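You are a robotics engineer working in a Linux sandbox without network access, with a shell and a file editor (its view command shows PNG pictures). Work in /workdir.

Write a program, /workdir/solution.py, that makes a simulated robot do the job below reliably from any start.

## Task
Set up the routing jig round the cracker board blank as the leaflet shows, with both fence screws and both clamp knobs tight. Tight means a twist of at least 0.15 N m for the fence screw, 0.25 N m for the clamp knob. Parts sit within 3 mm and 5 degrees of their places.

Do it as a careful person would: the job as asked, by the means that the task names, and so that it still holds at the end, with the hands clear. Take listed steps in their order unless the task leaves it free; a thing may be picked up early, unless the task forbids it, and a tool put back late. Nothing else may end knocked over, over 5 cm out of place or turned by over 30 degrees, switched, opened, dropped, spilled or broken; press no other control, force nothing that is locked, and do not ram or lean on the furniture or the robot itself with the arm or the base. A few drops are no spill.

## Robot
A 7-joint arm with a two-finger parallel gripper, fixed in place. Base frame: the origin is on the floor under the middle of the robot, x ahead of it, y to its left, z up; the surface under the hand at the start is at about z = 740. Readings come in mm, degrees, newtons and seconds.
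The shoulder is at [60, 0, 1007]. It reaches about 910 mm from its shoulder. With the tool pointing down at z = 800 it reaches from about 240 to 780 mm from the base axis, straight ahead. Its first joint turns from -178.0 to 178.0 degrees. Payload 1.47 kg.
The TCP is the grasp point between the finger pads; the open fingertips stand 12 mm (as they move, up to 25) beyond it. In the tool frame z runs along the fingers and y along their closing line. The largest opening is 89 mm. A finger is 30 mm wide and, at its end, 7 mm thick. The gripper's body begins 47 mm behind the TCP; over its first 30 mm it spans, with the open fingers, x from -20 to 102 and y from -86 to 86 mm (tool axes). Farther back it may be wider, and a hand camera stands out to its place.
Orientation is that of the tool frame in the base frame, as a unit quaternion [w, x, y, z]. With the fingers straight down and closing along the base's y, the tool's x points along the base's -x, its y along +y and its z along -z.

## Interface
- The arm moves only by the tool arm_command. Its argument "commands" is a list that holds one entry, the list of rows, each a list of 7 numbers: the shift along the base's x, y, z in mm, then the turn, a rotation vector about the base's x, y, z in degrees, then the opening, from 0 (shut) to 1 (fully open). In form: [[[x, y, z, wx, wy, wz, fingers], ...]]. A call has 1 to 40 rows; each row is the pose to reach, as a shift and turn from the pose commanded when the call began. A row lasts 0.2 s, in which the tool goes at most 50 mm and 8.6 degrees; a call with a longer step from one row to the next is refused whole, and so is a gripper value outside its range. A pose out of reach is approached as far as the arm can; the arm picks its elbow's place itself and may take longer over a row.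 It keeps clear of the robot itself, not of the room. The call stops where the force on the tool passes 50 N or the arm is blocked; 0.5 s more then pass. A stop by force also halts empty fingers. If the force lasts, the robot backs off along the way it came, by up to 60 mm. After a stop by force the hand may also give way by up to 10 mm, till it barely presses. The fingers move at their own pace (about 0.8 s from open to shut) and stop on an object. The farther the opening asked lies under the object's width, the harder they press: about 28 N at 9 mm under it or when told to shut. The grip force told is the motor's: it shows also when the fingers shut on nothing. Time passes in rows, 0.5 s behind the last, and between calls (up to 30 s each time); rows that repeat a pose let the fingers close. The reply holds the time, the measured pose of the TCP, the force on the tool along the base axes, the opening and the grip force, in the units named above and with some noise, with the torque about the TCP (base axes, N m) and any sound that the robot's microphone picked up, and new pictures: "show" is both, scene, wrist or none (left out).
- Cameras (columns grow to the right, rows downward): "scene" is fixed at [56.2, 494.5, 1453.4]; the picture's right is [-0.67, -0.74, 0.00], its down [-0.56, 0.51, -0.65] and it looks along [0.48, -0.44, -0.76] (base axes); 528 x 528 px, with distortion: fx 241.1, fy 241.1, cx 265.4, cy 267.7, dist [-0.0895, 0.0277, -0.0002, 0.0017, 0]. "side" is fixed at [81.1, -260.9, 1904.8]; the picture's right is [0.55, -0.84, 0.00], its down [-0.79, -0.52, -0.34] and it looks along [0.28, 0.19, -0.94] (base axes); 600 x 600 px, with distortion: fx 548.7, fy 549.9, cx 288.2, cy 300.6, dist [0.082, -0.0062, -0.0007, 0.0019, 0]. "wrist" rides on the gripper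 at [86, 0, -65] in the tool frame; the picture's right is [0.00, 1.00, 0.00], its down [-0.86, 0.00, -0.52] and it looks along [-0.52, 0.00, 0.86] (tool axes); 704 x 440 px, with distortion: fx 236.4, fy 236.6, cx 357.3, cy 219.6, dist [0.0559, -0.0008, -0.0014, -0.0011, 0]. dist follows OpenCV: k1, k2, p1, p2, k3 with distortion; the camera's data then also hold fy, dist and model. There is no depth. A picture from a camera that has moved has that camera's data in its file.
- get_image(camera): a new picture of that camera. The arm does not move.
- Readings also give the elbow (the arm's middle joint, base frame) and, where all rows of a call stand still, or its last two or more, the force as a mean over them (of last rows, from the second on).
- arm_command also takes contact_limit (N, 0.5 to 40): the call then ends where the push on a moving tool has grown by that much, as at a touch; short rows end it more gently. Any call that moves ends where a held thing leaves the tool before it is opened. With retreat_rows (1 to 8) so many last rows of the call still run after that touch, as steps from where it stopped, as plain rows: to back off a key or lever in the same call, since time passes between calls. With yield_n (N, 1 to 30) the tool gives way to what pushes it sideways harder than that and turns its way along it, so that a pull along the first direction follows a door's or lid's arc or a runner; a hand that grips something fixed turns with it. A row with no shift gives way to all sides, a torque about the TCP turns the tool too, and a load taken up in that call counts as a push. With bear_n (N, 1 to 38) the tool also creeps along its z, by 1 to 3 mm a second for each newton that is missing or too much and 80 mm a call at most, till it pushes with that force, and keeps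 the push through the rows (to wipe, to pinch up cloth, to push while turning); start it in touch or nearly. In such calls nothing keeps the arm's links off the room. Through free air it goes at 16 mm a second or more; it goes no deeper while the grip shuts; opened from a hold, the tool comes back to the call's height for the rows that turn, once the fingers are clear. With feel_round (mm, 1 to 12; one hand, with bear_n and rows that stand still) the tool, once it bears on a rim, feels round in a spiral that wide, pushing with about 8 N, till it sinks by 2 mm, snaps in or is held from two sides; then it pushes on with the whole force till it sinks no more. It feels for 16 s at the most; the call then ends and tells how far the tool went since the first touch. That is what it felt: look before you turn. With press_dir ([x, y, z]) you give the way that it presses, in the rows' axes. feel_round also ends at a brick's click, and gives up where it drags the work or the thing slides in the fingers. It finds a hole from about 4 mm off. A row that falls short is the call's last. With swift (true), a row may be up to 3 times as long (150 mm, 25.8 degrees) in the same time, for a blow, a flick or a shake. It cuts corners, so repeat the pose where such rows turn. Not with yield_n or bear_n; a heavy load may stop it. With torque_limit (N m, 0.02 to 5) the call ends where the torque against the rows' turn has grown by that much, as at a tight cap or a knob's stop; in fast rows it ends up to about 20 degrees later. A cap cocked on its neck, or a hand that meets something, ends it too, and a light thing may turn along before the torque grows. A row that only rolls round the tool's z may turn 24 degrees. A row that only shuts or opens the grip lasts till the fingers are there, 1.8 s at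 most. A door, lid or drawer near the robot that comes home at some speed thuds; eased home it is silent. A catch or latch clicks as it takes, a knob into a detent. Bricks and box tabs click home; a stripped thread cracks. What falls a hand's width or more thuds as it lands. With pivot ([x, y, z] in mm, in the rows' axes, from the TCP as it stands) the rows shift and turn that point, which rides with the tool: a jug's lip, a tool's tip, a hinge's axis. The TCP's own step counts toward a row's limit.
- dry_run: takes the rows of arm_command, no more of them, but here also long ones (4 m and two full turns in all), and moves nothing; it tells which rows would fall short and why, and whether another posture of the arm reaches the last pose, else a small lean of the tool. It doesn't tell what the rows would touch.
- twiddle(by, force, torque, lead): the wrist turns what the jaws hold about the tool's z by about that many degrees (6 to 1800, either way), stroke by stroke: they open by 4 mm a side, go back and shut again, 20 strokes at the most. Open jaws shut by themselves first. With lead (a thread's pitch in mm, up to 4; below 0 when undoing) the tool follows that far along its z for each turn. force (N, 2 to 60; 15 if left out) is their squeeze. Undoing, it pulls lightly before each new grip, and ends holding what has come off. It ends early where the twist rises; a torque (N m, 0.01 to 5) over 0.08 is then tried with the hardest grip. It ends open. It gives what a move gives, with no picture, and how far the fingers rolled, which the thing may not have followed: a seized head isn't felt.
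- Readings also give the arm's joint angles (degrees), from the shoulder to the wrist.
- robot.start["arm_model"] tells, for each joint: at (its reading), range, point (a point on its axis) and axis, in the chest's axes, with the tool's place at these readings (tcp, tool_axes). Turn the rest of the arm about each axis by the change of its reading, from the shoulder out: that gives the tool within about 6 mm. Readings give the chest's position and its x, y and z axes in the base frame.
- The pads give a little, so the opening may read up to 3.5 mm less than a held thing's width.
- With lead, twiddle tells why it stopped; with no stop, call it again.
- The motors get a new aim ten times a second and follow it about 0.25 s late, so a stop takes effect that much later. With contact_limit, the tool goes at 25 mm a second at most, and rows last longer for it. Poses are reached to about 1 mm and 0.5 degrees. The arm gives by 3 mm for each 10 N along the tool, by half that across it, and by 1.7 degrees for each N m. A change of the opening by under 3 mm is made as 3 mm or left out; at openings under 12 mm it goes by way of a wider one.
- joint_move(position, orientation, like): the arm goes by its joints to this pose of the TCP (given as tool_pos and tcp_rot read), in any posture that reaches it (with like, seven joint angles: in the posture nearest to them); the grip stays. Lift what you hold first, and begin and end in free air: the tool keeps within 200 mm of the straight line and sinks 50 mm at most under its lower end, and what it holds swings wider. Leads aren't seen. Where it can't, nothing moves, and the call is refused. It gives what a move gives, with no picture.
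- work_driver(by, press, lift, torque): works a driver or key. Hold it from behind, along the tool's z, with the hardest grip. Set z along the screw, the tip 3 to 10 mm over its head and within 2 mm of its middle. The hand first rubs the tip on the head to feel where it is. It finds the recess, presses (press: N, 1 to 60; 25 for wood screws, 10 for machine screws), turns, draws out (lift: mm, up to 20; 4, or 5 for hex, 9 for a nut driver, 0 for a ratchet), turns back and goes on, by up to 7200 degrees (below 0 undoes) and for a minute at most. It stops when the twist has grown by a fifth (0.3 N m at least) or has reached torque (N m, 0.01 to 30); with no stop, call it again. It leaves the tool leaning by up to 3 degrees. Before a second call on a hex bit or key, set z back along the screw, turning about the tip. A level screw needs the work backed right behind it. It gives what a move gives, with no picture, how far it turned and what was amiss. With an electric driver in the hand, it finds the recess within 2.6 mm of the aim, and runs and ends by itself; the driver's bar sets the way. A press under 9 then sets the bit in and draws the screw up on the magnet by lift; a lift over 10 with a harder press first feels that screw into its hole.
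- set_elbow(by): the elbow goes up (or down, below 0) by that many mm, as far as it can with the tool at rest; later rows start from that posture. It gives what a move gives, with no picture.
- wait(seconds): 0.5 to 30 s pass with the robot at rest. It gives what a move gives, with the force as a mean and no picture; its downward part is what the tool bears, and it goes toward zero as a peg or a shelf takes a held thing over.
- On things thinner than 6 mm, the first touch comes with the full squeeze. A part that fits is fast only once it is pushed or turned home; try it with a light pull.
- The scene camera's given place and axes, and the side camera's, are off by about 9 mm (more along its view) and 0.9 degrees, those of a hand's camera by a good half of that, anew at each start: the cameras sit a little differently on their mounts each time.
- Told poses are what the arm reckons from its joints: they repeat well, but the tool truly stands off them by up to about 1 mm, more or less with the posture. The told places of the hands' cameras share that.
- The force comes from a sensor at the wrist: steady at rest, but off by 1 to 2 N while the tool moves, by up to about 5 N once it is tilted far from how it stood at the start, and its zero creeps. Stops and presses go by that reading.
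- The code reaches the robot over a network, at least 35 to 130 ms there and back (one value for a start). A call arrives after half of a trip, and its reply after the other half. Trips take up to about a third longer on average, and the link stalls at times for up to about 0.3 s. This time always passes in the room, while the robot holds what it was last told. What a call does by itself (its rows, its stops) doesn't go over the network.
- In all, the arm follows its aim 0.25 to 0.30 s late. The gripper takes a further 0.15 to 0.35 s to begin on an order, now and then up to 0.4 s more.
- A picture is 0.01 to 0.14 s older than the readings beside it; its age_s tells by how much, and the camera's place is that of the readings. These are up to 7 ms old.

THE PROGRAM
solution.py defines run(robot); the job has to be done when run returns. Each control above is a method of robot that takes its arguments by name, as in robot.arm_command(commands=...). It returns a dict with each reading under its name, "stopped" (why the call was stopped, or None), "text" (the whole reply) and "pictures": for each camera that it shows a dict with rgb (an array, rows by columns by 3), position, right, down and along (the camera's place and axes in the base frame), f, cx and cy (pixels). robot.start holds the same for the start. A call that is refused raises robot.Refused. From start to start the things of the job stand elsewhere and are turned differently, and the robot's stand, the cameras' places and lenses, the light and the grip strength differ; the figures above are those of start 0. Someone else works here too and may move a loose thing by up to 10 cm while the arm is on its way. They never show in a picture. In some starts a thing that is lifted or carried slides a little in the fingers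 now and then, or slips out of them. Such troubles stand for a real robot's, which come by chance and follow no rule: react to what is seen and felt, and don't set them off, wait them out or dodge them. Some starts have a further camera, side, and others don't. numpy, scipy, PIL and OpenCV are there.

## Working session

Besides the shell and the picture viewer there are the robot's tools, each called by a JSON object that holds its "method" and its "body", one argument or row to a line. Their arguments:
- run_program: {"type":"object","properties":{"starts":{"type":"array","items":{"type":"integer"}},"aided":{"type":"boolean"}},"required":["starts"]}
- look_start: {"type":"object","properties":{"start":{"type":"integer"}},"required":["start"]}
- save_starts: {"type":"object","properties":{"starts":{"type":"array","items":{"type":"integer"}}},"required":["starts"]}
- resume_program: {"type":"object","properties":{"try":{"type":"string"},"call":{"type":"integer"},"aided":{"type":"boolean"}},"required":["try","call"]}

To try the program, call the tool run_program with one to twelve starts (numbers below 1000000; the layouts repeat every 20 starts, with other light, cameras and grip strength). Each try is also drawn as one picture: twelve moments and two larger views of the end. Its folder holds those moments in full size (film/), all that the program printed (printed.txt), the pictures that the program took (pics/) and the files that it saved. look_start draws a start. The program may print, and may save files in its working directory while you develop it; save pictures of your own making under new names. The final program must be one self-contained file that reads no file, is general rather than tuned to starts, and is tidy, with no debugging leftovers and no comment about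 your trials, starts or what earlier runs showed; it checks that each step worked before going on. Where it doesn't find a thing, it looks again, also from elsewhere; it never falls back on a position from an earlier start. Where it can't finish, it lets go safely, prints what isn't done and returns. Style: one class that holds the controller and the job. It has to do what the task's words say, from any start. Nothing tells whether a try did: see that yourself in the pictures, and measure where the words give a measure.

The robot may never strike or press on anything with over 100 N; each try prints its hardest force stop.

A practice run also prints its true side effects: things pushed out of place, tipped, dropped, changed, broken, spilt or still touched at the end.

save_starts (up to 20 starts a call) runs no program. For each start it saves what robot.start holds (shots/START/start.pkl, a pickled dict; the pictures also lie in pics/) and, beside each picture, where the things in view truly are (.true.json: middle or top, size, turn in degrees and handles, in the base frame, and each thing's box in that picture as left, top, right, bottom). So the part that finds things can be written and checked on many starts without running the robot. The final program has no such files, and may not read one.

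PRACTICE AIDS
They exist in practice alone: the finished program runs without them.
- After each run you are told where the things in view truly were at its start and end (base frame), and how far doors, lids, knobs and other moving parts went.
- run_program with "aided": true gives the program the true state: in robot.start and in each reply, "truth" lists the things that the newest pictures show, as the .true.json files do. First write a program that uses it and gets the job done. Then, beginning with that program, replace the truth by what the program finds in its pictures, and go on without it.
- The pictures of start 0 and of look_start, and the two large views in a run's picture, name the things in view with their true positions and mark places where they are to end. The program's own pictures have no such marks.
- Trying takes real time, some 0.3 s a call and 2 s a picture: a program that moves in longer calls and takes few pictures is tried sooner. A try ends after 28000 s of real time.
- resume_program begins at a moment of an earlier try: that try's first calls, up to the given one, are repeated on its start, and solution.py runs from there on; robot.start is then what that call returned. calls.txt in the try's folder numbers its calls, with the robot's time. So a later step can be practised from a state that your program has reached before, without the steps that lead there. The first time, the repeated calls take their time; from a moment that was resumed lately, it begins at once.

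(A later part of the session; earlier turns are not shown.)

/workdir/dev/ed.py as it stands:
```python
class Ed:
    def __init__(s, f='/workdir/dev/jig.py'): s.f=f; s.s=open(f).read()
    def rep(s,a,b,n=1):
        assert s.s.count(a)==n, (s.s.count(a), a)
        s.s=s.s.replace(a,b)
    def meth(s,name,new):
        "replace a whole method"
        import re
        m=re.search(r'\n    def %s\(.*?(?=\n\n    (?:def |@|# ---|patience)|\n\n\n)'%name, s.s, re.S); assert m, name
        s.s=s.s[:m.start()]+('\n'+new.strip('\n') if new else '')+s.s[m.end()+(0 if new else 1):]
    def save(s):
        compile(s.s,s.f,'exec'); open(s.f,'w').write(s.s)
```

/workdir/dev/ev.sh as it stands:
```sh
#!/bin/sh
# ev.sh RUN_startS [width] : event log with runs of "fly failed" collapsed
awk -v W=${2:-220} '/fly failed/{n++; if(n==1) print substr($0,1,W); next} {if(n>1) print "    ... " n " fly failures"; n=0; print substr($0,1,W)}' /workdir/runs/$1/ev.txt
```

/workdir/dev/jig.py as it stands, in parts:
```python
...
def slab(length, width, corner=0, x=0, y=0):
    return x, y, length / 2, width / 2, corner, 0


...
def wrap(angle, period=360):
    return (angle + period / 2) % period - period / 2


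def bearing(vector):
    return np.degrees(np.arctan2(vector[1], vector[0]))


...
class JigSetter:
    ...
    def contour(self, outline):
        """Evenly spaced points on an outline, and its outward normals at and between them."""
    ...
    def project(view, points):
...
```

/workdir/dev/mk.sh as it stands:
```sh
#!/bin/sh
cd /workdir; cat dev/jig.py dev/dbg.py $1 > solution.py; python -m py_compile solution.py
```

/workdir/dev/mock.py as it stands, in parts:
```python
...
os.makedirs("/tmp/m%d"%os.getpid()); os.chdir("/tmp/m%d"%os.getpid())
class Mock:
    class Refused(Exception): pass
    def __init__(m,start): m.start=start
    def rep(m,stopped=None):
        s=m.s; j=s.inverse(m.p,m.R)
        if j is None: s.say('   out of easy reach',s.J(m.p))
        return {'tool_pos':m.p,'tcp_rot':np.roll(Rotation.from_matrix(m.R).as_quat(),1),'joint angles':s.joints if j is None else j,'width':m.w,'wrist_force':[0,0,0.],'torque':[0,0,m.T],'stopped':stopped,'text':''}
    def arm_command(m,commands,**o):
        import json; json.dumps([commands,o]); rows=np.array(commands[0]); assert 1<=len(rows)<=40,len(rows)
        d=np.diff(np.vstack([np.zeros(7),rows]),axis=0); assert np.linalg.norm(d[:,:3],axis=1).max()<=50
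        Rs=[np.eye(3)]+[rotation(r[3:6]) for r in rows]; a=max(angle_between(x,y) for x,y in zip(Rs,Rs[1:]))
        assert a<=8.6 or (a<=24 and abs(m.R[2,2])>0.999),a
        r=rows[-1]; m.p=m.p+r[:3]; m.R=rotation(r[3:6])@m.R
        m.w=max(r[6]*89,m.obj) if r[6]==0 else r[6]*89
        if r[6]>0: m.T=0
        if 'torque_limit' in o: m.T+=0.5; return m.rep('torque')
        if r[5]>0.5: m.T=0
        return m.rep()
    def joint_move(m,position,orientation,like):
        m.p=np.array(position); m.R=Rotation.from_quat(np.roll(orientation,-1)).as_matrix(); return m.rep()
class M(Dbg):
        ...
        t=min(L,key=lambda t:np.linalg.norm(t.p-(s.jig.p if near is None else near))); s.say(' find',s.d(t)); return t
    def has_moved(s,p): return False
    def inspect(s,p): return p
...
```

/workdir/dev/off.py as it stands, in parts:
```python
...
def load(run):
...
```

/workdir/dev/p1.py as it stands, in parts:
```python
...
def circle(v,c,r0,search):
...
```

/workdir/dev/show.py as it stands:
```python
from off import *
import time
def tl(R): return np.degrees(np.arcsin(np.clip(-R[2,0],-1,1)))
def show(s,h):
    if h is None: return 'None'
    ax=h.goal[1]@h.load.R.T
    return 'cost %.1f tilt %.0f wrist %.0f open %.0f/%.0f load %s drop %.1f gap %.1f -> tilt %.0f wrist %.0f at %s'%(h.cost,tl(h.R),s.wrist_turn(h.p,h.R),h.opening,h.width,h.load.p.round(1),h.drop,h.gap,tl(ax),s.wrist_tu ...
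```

```bash
cd /workdir; sh dev/ev.sh 025_start306 260 | sed -n '/== peg \[-90/,/== post/p'; sh dev/ev.sh 025_start308 200 | sed -n '/== bar/,/== knob/p' | head -12; sh dev/ev.sh 025_start310 330 | sed -n '/== screw/,/== screw/p' | head -12
```

```text
#482 838s == peg [-90.  -55.5   1. ] 1167s real
#490 856s  inspect 7 peg 0.62 [415.   92.7   3. ] t0 y4.1 err [ 0.5 -0.4 -0.5] t0
#490 856s   take cost 1.2 tilt -0 wr 29 open 32/16 load [-0. -0. 24.] drop 1.2 gap 13.0 -> tilt -0 wr 15 [-90. -56.   1.]
#504 879s   gripped 15.7 off [-0.  -0.1  0.3] F [ 0.4 -0.3  0.3]
#506 886s    STOP stopped in row 17: the held thing left the tool; the commanded pose is now the measured one [ 0.4 -0.2  0.2]
#506 886s   carry FAILED [-23.6 -37.   75.4] [-90.  -55.5  52.2] 0.0
#506 886s   LOST peg [-23.6 -37.   75.4]
#514 901s   scan 8 [-23.4 -37.    0. ] (200, 200) peg:0.72,0.72
#521 913s  inspect 9 peg 0.49 [ 36.6 -16.8  14. ] t0 y-3.5 err [ 1.1  0.1 -0.5] t0
#521 913s   take cost 0.7 tilt -0 wr 1 open 32/16 load [-0.  0. 24.] drop 1.2 gap 13.0 -> tilt -0 wr -0 [-90. -56.   1.]
#535 933s   gripped 15.7 off [ 0.3  0.  -0. ] F [0.4 0.1 0.4]
#555 960s   insert True [-0.3 -0.2 9 ][-0 -0 0] [-0.3 -0.2 9 ][-0 -0 -0] [-0.6 0.2 0.7][-0 0 1]
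#562 971s  seen_at 6 peg 0.77 [-89.9 -55.6  -0.1] t1 y16.0 err [ 0.2 -0.5 -1.6] t0 miss [ 0.1 -0.1 -1.1]
#562 971s == peg [ 90.  -55.5   1. ] 1278s real
#570 984s  inspect 10 peg 0.58 [ 384.3 -183.4    3. ] t0 y-1.4 err [ 0.4 -0.7 -0.5] t0
#570 984s   take cost 2.1 tilt -0 wr 29 open 32/16 load [ 8. -0. 24.] drop 1.2 gap 13.0 -> tilt -0 wr 14 [ 90. -56.   1.]
#577 996s   MOVED? 71 err [-28.6 -20.7   5.5] t90
#577 996s   take FAILED
#584 1010s   scan 12 [ 384.3 -183.4    3. ] (160, 160) peg:0.69
#584 1010s  inspect 11 NONE for peg 0.42 [ 384.3 -183.4    3. ] t0 y-1.4 err [-28.6 -20.7   5.5] t90
#591 1023s  inspect 13 peg 0.73 [ 364.5 -154.    -3.3] t90 y-125.2 err [ 0.8 -0.9 -0.8] t90
#591 1023s   take cost 14.5 tilt -38 wr 112 open 23/16 load [-4.9  0.  24.5] drop 0.0 gap 1.1 -> tilt -38 wr -50 [400.  65.  -3.]
#605 1054s   gripped 15.7 off [ 0.5 -0.1  0.3] F [-0.4  0.6 -1.8]
#607 1058s    STOP stopped in row 6: the held thing left the tool; the commanded pose is now the measured one [-0.5  0.4 -1.6]
#607 1058s   carry FAILED [312.3 -52.4  55.9] [388.9  65.   44. ] 0.0
#607 1058s   LOST peg [312.3 -52.4  55.9]
#615 1071s   scan 14 [303.2 -46.1   0. ] (200, 200) peg:0.76
#622 1084s  inspect 15 peg 0.73 [ 297.8 -144.3   -3.3] t90 y48.7 err [ 0.5 -0.2 -0.8] t90
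#622 1084s   take cost 17.3 tilt -0 wr -61 open 32/16 load [-12.5   0.   22. ] drop 0.0 gap 4.7 -> tilt -0 wr 88 [-320.  -95.   -3.]
#633 1114s   gripped 15.7 off [ 0.4  0.1 -0.4] F [ 0.8 -0.3  0. ]
#648 1147s  inspect 16 peg 0.73 [-323.6  -90.2   -3.3] t90 y134.7 err [ 0.6  0.2 -0.8] t90
#648 1147s   take cost 20.0 tilt -59 wr -95 open 32/16 load [-4.7  0.  29.1] drop 6.8 gap 0.9 -> tilt 31 wr -102 [ 90. -56.   1.]
#666 1172s   gripped 16.0 off [ 0.5 -0.3  0.4] F [ 1.8 -0.7  2.2]
#668 1176s    STOP stopped in row 9: the held thing left the tool; the commanded pose is now the measured one [ 1.1 -0.2  1.2]
#668 1176s   carry FAILED [-151.6  -88.4   64.4] [107.1 -63.6  50. ] 0.0
#668 1176s   LOST peg [-151.6  -88.4   64.4]
#676 1190s   scan 17 [-146.1  -86.8    0. ] (200, 200) peg:0.78
#683 1202s  inspect 18 peg 0.73 [-267.1 -150.4  -12.3] t90 y-10.6 err [ 0.5 -0.2 -0.8] t90
#683 1202s   take cost 3.1 tilt -0 wr -58 open 32/16 load [-0.5 -0.  22. ] drop 0.0 gap 2.9 -> tilt 0 wr 73 [-320.  -95.   -3.]
#698 1229s   take FAILED
#705 1240s  inspect 19 peg 0.70 [-267.4 -150.5  -12.3] t90 y-10.7 err [ 0.3  0.  -0.8] t90
#705 1240s   take cost 4.2 tilt -0 wr 122 open 32/16 load [ 0.5 -0.  22. ] drop 0.0 gap 3.0 -> tilt 0 wr -77 [-320.  -95.   -3.]
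#719 1267s   take FAILED
#726 1278s  inspect 20 peg 0.70 [-267.4 -150.5  -12.3] t90 y-11.2 err [ 0.4  0.1 -0.8] t90
#726 1278s   take cost 5.0 tilt 20 wr -57 open 32/16 load [-0.1 -0.  24.2] drop 0.0 gap 1.8 -> tilt 20 wr 73 [-320.  -95.   -3.]
#731 1296s   take FAILED
#738 1307s  inspect 21 peg 0.70 [-267.2 -150.3  -12.3] t90 y-10.3 err [ 0.5 -0.1 -0.8] t90
#738 1307s   take cost 5.9 tilt -20 wr -58 open 32/16 load [-8.1 -0.  20.5] drop 0.0 gap 1.1 -> tilt -20 wr 73 [-320.  -95.   -3.]
#751 1338s   gripped 15.7 off [ 0.  -0.2  1.5] F [ 0.8 -0.1  1. ]
#766 1366s  inspect 22 peg 0.73 [-316.7  -95.3   -3.3] t90 y118.8 err [ 0.5  0.4 -0.8] t90
#766 1366s   take cost 24.2 tilt -59 wr -110 open 32/16 load [-4.7  0.  29.1] drop 6.8 gap 0.9 -> tilt 31 wr -102 [ 90. -56.   1.]
#780 1388s   gripped 16.0 off [ 0.  -0.3  0.4] F [ 2.5 -1.   2.9]
#803 1419s   insert True [-0.4 -0.3 8.7][1 -2 0] [-0.5 -0.3 8.7][1 -2 0] [-0.4 0  6.8][-0 -2 5]
#810 1433s  seen_at 7 peg 0.75 [ 89.5 -56.    0.3] t6 y149.3 err [ 0.8  0.2 -1.2] t0 miss [-0.5 -0.5 -0.7]
#810 1433s == blank [ -0. -15.  10.] 1711s real
#817 1446s  inspect 23 blank 0.72 [-417.1    4.4   -1. ] t0 y1.5 err [ 0.2 -0.3 -0.5] t0
#817 1446s   take cost 22.5 tilt -0 wr 45 open 80/64 load [-0.   0.  18.2] drop 12.7 gap 8.5 -> tilt -0 wr 89 [ -0. -15.  10.]
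#831 1467s   gripped 64.0 off [0.2 0.4 0.6] F [ 0.6 -0.8  0. ]
#854 1499s   insert True [0.2 -0.1 15.8][0 -0 0] [0.2 -0.1 15.8][0 -0 0] [-0.1 -0.2 12 ][-0 -1 2]
#861 1512s  seen_at 8 blank 0.84 [ -0.  -15.    8.4] t0 y-0.2 err [-0.2 -0.4 -2.1] t0 miss [-0.  -0.  -1.6]
#861 1512s == template [ 0.  -9.5 26. ] 1785s real
#868 1524s  inspect 24 template 0.53 [-420.7  131.2    6. ] t0 y1.4 err [ 1.   0.4 -1.5] t0
#868 1524s   take cost 7.1 tilt -0 wr 55 open 57/41 load [ -0.  -36.   17.7] drop 1.2 gap 11.0 -> tilt 0 wr 89 [  0. -10.  26.]
#882 1545s   gripped 40.8 off [ 0.  -0.2  0.4] F [-0.1 -0.9  1.5]
#988 1679s   insert True [-0.4 -0.4 19.3][1 -2 3] [-0.1 -1.2 16.4][0 -0 0] [0 -1.2 17.4][0 -1 0] [0.5 0.8 20.7][-0 -2 3] [0.6 0.1 19.9][-0 -0 0] [-0.4 -0.2 19.6][1 -1 3] [-0.8 -0.3 19.9][4 -4 5] [-0 -1 18.1][-1 -1 1] [0.3 -1 18.7][-1 -4 5] [0 -1.4 17.3][-1 -1 
#995 1692s  seen_at 9 template 0.85 [ -0.1 -10.7  24.7] t0 y0.0 err [ 1.1 -0.3 -1.8] t0 miss [-0.1 -1.2 -1.3]
#995 1692s == post [-210.   -15.     9.5] 1998s real
#963 1710s == bar [-176.  -15.   40.] 2077s real
#970 1721s   scan 22 [319.8  -4.7  -3. ] (160, 160) bar:0.63,0.62
#970 1721s  inspect 21 NONE for bar 0.42 [319.8  -4.7  -3. ] t0 y-0.0 err [-38.5  57.   -0.4] t0
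#977 1735s  inspect 23 bar 0.58 [355.6  72.7  -3. ] t0 y1.5 err [-0.1  0.1 -0.4] t0
#977 1735s  NO PLAN 5
#984 1747s  inspect 24 bar 0.62 [377.7  33.2  -3. ] t0 y-0.1 err [-0.6 -1.  -0.4] t0
#984 1747s   take cost 21.8 tilt -0 wr 135 open 35/28 load [14.  0. 18.] drop 0.0 gap 1.2 -> tilt 0 wr 79 [-176.  -15.   40.]
#994 1767s   take FAILED
#1001 1778s  inspect 25 bar 0.60 [377.4  33.3  -3. ] t0 y-0.1 err [-0.5 -0.6 -0.4] t0
#1001 1778s   take cost 25.4 tilt -20 wr -45 open 35/28 load [-14.   -0.   21.7] drop 0.0 gap 4.8 -> tilt -20 wr -101 [-176.  -15.   40.]
#1013 1796s   gripped 28.1 off [0.4 0.3 0.1] F [-1.8 -0.9 -0.5]
#1036 1830s   insert True [0.3 0.2 29.5][0 0 0] [0.3 0.2 29.5][-0 0 0] [0.3 0.5 0.2][0 -0 4]
#100 197s == screw [45. 57. 16.] 427s real
#107 211s  inspect 2 screw 0.79 [ 475.9 -133.4   -5.4] t83 y17.1 err [-1.5  0.2  0.2] t83
#107 211s   take cost 20.8 tilt 20 wr 47 open 20/13 load [-7.6  0.  28.6] drop 10.2 gap 1.3 -> tilt -63 wr -63 [45. 57. 16.]
#125 240s   gripped 12.8 off [-0.1 -0.1  0.3] F [-1.   0.2 -0.1]
#149 274s   insert True [0.1 -0.2 17.1][0 0 -0] [0.1 -0.2 17.1][0 0 -0] [0.1 -0.1 9.6][-0 0 -1]
#156 289s  seen_at 1 screw 0.65 [43.6 57.8 15.9] t5 y2.9 err [ 0.4  1.7 -0.5] t0 miss [-1.4  0.8 -0.1]
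#215 394s   spin True -0.01 [-290 w12.8>12.8 T0.00] -0.02 [-300 w12.8>12.8 T0.04] -0.01 [-300 w12.8>12.8 T-0.01] -0.01 [-301 w12.8>12.8 T-0.03] -0.02 [-300 w12.8>13.2 T0.10] -0.02 [-301 w13.2>11.5 T0.02]
#220 404s  seen_at 2 screw 0.48 [45.3 58.2  5.3] t6 y1.4 err [ 0.8 -0.1 -6.1] t0 miss [ 0.3  1.2 -5.7]
#281 511s   spin True -0.02 [-290 w12.4>11.5 T0.02] -0.02 [-300 w11.5>11.5 T-0.02] -0.03 [-301 w13.2>12.8 T0.00] -0.02 [-300 w12.8>12.8 T0.00] -0.02 [-301 w12.8>12.8 T0.00] -0.03 [-301 w12.8>12.8 T-0.04]
#286 520s  seen_at 3 screw 0.49 [44.6 57.2 11. ] t1 y3.8 err [-0.2  0.6 -0.5] t0 miss [-0.4  0.2 -0. ]
#286 520s == screw [-45.  57.  16.] 775s real
```

```bash
cd /workdir; cat /tmp/a.txt /tmp/b.txt; ls /tmp/bash_jobs.1000/71b73e4c3234; grep -A1 "take cost 16.3\|take cost 7.1" runs/025_start306/ev.txt | head -3; grep "^#988" runs/025_start306/ev.txt; sed -n '684,699p' runs/025_start306/calls.txt | cut -c1-260
```

```text
025_start310 108s 31 fe1 bl1 te1 ke1 ba2 kn2 po2 pe3 sc1 so7 BAD [] low []
025_start313 173s 41 fe1 bl1 te1 ke1 ba2 kn2 po2 pe3 sc2 so7 BAD [] low ['26:post 0.31', '33:post 0.28']
025_start314 116s 36 fe1 bl1 te1 ke1 ba2 kn2 po2 pe3 sc2 so7 BAD [] low []
025_start315 176s 36 fe1 bl1 te1 ke1 ba2 kn2 po2 pe3 sc2 so7 BAD [] low []
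025_start319 227s 33 fe1 bl1 te1 ke1 ba2 kn2 po2 pe3 sc1 so6 BAD ['20:key 0.48 e6 t90/90'] low []
pid
rc
stderr
stdout
waiter
#868 1524s   take cost 7.1 tilt -0 wr 55 open 57/41 load [ -0.  -36.   17.7] drop 1.2 gap 11.0 -> tilt 0 wr 89 [  0. -10.  26.]
#882 1545s   gripped 40.8 off [ 0.  -0.2  0.4] F [-0.1 -0.9  1.5]
#988 1679s   insert True [-0.4 -0.4 19.3][1 -2 3] [-0.1 -1.2 16.4][0 -0 0] [0 -1.2 17.4][0 -1 0] [0.5 0.8 20.7][-0 -2 3] [0.6 0.1 19.9][-0 -0 0] [-0.4 -0.2 19.6][1 -1 3] [-0.8 -0.3 19.9][4 -4 5] [-0 -1 18.1][-1 -1 1] [0.3 -1 18.7][-1 -4 5] [0 -1.4 17.3][-1 -1 0] [-0.1 -1.6 10.4][0 0 0] [-0.1 -1.6 10.4][0 0 0] [-0.1 -1.7 6.3][-0 0 1] [-0.2 -1.6 6 ][0 0 2]
684 1218.0 s arm_command
685 1218.8 s arm_command
686 1220.9 s arm_command
687 1221.9 s arm_command
688 1222.9 s arm_command
689 1224.0 s arm_command
690 1225.0 s arm_command
691 1226.1 s arm_command
692 1227.8 s arm_command
693 1229.8 s arm_command
694 1231.5 s arm_command
695 1232.7 s joint_move
696 1233.6 s arm_command
697 1235.0 s joint_move
698 1235.9 s arm_command
699 1239.8 s joint_move
```

```bash
cd /workdir/dev; tail -3 /tmp/bash_jobs.1000/71b73e4c3234/stderr; cat > o56.py <<'E'
from show import *
import glob
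ims=[]
for run in sorted(glob.glob('/workdir/runs/025_*')):
    run=run.split('/')[-1]; s,V,D=load(run)
    print(run,[( (s.jig.R.T@(f.p-s.jig.p))[:2].round(), np.round(2*np.array(f.layers[0][2][2:4])), round(wrap(bearing(s.jig.R.T@f.R[:,0]),180))) for f in s.floors if f.kind=='board'])
for run,k in (('025_start306',19),('025_start308',24)):
    s,V,D=load(run); n,m,sp,kk,st=D['scans'][k]; s.things,s.floors=pickle.loads(st); row=[]
    for j in n[:2]:
        v=V[j]; im=v.rgb.copy()
        for f in s.floors[2:]:
            P=f.p+(s.contour(f.layers[0][2])[0]+(0,0,-11))@f.R.T
            for q in s.project(v,P): cv2.circle(im,tuple(int(round(c)) for c in q),0,(255,0,255),-1)
        row.append(im)
    ims.append(np.hstack(row))
cv2.imwrite('/tmp/f.png',np.vstack(ims)[...,::-1])
E
python o56.py
```

```text
025_start302 [(array([-407.,  -56.]), array([285., 297.]), -87), (array([397., -24.]), array([328., 298.]), 90)]
025_start303 [(array([-424.,  -13.]), array([286., 297.]), 87), (array([400., -16.]), array([328., 298.]), 89)]
025_start304 [(array([-393.,  -44.]), array([284., 294.]), -90), (array([406., -21.]), array([328., 298.]), -88)]
025_start306 [(array([-417.,   12.]), array([289., 298.]), -88), (array([397., -23.]), array([298., 326.]), 0)]
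025_start308 [(array([-406.,  -32.]), array([297., 286.]), -3), (array([396., -23.]), array([296., 326.]), 0)]
025_start310 [(array([-410.,  -65.]), array([296., 282.]), -2), (array([397., -23.]), array([326., 298.]), -90)]
025_start313 [(array([-410.,  -40.]), array([287., 297.]), -84), (array([396., -23.]), array([326., 296.]), 90)]
025_start314 [(array([-406.,  -27.]), array([297., 287.]), -3), (array([396., -23.]), array([326., 296.]), -90)]
025_start315 [(array([-394.,  -43.]), array([286., 296.]), -90), (array([397., -23.]), array([326., 298.]), -90)]
025_start319 [(array([-404.,  -22.]), array([284., 296.]), -90), (array([396., -23.]), array([326., 296.]), -90)]
```

View /tmp/f.png

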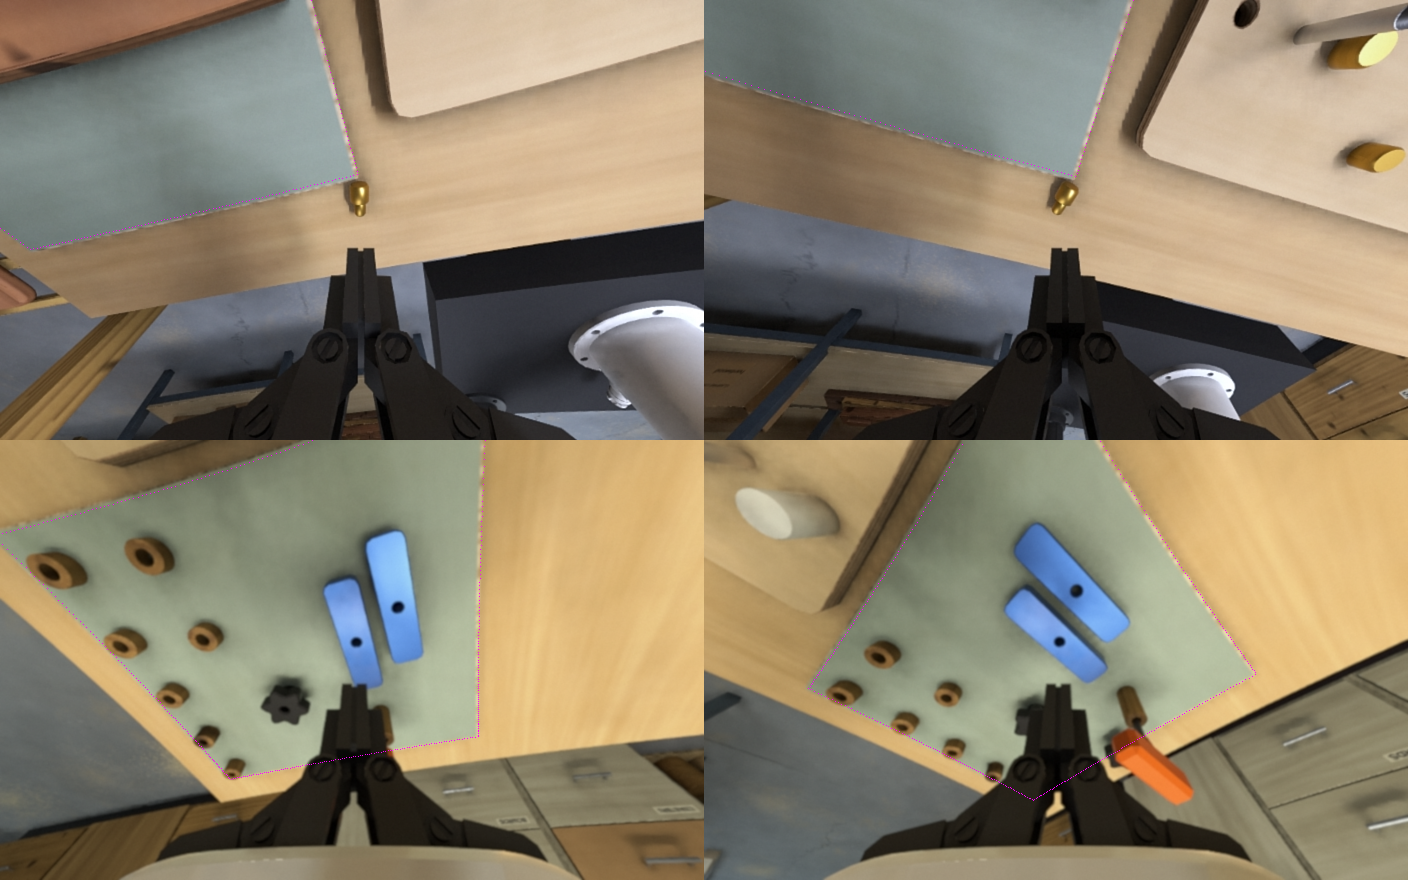

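```bash
cd /workdir/dev; python - <<'E'
from ed import Ed
e=Ed()
e.rep('slab(size[0] + 4, size[1] + 4)','slab(size[0] + 8, size[1] + 8)')
e.save()
E
grep -h SOUND ../runs/025_*/ev.txt | sed 's/.*SOUND//' | sort | uniq -c; sed -i 's/^class Mock:/class Mock:/; s/    def has_moved(s,p): return False/    def has_moved(s,p): return False\n    def feels_walls(s): super().feels_walls(); return True/' mock.py; time python mock.py 025_start302 025_start313; awk 'length>120' jig.py; sh mk.sh; cp jig.py jig_v7.py
```

```text
#167 0s   drive (45, 57, 11) arc 25 tilt 20
#179 0s   drive (-45, 57, 11) arc 25 tilt 20
#165 0s   drive (45, 57, 11) arc 25 tilt 10
#177 0s   drive (-45, 57, 11) arc 25 tilt 10
025_start302 112s fe 3 sc> sc 3 T sc> sc 3 T D D ke 3 NOWALL pe 3 pe 3 pe 3 bl 3 te 3 po 3 po 3 ba 3 ba 3 kn 3 T kn 3 T
025_start313 126s fe 3 sc> sc 3 T sc> sc 3 T D D ke 3 NOWALL pe 3 pe 3 pe 3 bl 3 te 3 noplan noplan noplan noplan noplan noplan noplan noplan noplan noplan noplan noplan noplan noplan noplan noplan noplan noplan noplan noplan noplan noplan STUCK:the post did not go into its place ba 3 ba 3 kn 3 T kn 3 T
real	3m59.500s
user	3m57.901s
sys	0m0.785s
```

```bash
cd /workdir/dev; grep "find post" /tmp/ev_025_start313.txt | awk '{$1="";$2="";print}' | sort | uniq -c; sh ev.sh 025_start313 200 2>/dev/null | sed -n '/== post/,/== bar/p' | head -14; cd ..; sh dev/ev.sh 025_start313 200 | sed -n '/== post/,/== bar/p' | head -14
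```

```text
      1   find post 0.46 [151.3 199.3 -0. ] t90 y-84.8
     11   find post 0.47 [ 98.8 194.9 0.3] t107 y136.1
#809 1449s == post [-210.   -15.     9.5] 1879s real
#817 1462s   scan 21 [ 98.8 194.9   0.3] (160, 160) post:0.68,0.63
#817 1462s  inspect 20 NONE for post 0.40 [ 98.8 194.9   0.3] t107 y136.1 err [ 37.6 309.3 -12.2] t0
#824 1474s   scan 23 [-66.4 199.7  22.6] (160, 160) post:0.68,0.36
#824 1474s  inspect 22 NONE for post 0.42 [-66.4 199.7  22.6] t90 y93.1 err [-75.7 429.6  10.1] t0
#831 1489s  inspect 24 post 0.71 [ 254.5 -124.2   -0. ] t90 y-102.1 err [-1.  -0.4 -0.5] t91
#831 1489s   take cost 2.7 tilt -0 wr -70 open 33/22 load [ 8.5  0.  23.4] drop 0.0 gap 9.1 -> tilt 0 wr -60 [   0. -135.   -9.]
#845 1514s   gripped 22.0 off [-0.1 -0.5 -0.1] F [ 0.6 -0.4 -0.7]
#859 1539s  inspect 25 post 0.72 [   0.6 -134.7   -9. ] t90 y120.1 err [-0.9 -0.2 -0.5] t90
#859 1539s   take cost 6.4 tilt 30 wr 118 open 38/22 load [-5.6  0.  25.2] drop 0.0 gap 0.9 -> tilt -60 wr -57 [-210.  -15.   10.]
#877 1565s   gripped 22.0 off [-0.8 -0.2 -0.1] F [ 1.1 -0.1  0.9]
#907 1608s   insert True [0.5 0.2 9.9][3 2 0] [0.8 0.1 8.1][-0 -0 -0] [0.8 0.1 8.1][-0 0 -0] [0.6 0.2 1.1][0 -0 3]
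#916 1625s  seen_at 10 post 0.81 [-210.   -15.2    9.4] t1 y48.0 err [-1.2  0.3 -1.1] t0 miss [-0.  -0.2 -0.1]
#916 1625s == post [210.  -15.    9.5] 2036s real
#809 1449s == post [-210.   -15.     9.5] 1879s real
#817 1462s   scan 21 [ 98.8 194.9   0.3] (160, 160) post:0.68,0.63
#817 1462s  inspect 20 NONE for post 0.40 [ 98.8 194.9   0.3] t107 y136.1 err [ 37.6 309.3 -12.2] t0
#824 1474s   scan 23 [-66.4 199.7  22.6] (160, 160) post:0.68,0.36
#824 1474s  inspect 22 NONE for post 0.42 [-66.4 199.7  22.6] t90 y93.1 err [-75.7 429.6  10.1] t0
#831 1489s  inspect 24 post 0.71 [ 254.5 -124.2   -0. ] t90 y-102.1 err [-1.  -0.4 -0.5] t91
#831 1489s   take cost 2.7 tilt -0 wr -70 open 33/22 load [ 8.5  0.  23.4] drop 0.0 gap 9.1 -> tilt 0 wr -60 [   0. -135.   -9.]
#845 1514s   gripped 22.0 off [-0.1 -0.5 -0.1] F [ 0.6 -0.4 -0.7]
#859 1539s  inspect 25 post 0.72 [   0.6 -134.7   -9. ] t90 y120.1 err [-0.9 -0.2 -0.5] t90
#859 1539s   take cost 6.4 tilt 30 wr 118 open 38/22 load [-5.6  0.  25.2] drop 0.0 gap 0.9 -> tilt -60 wr -57 [-210.  -15.   10.]
#877 1565s   gripped 22.0 off [-0.8 -0.2 -0.1] F [ 1.1 -0.1  0.9]
#907 1608s   insert True [0.5 0.2 9.9][3 2 0] [0.8 0.1 8.1][-0 -0 -0] [0.8 0.1 8.1][-0 0 -0] [0.6 0.2 1.1][0 -0 3]
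#916 1625s  seen_at 10 post 0.81 [-210.   -15.2    9.4] t1 y48.0 err [-1.2  0.3 -1.1] t0 miss [-0.  -0.2 -0.1]
#916 1625s == post [210.  -15.    9.5] 2036s real
```

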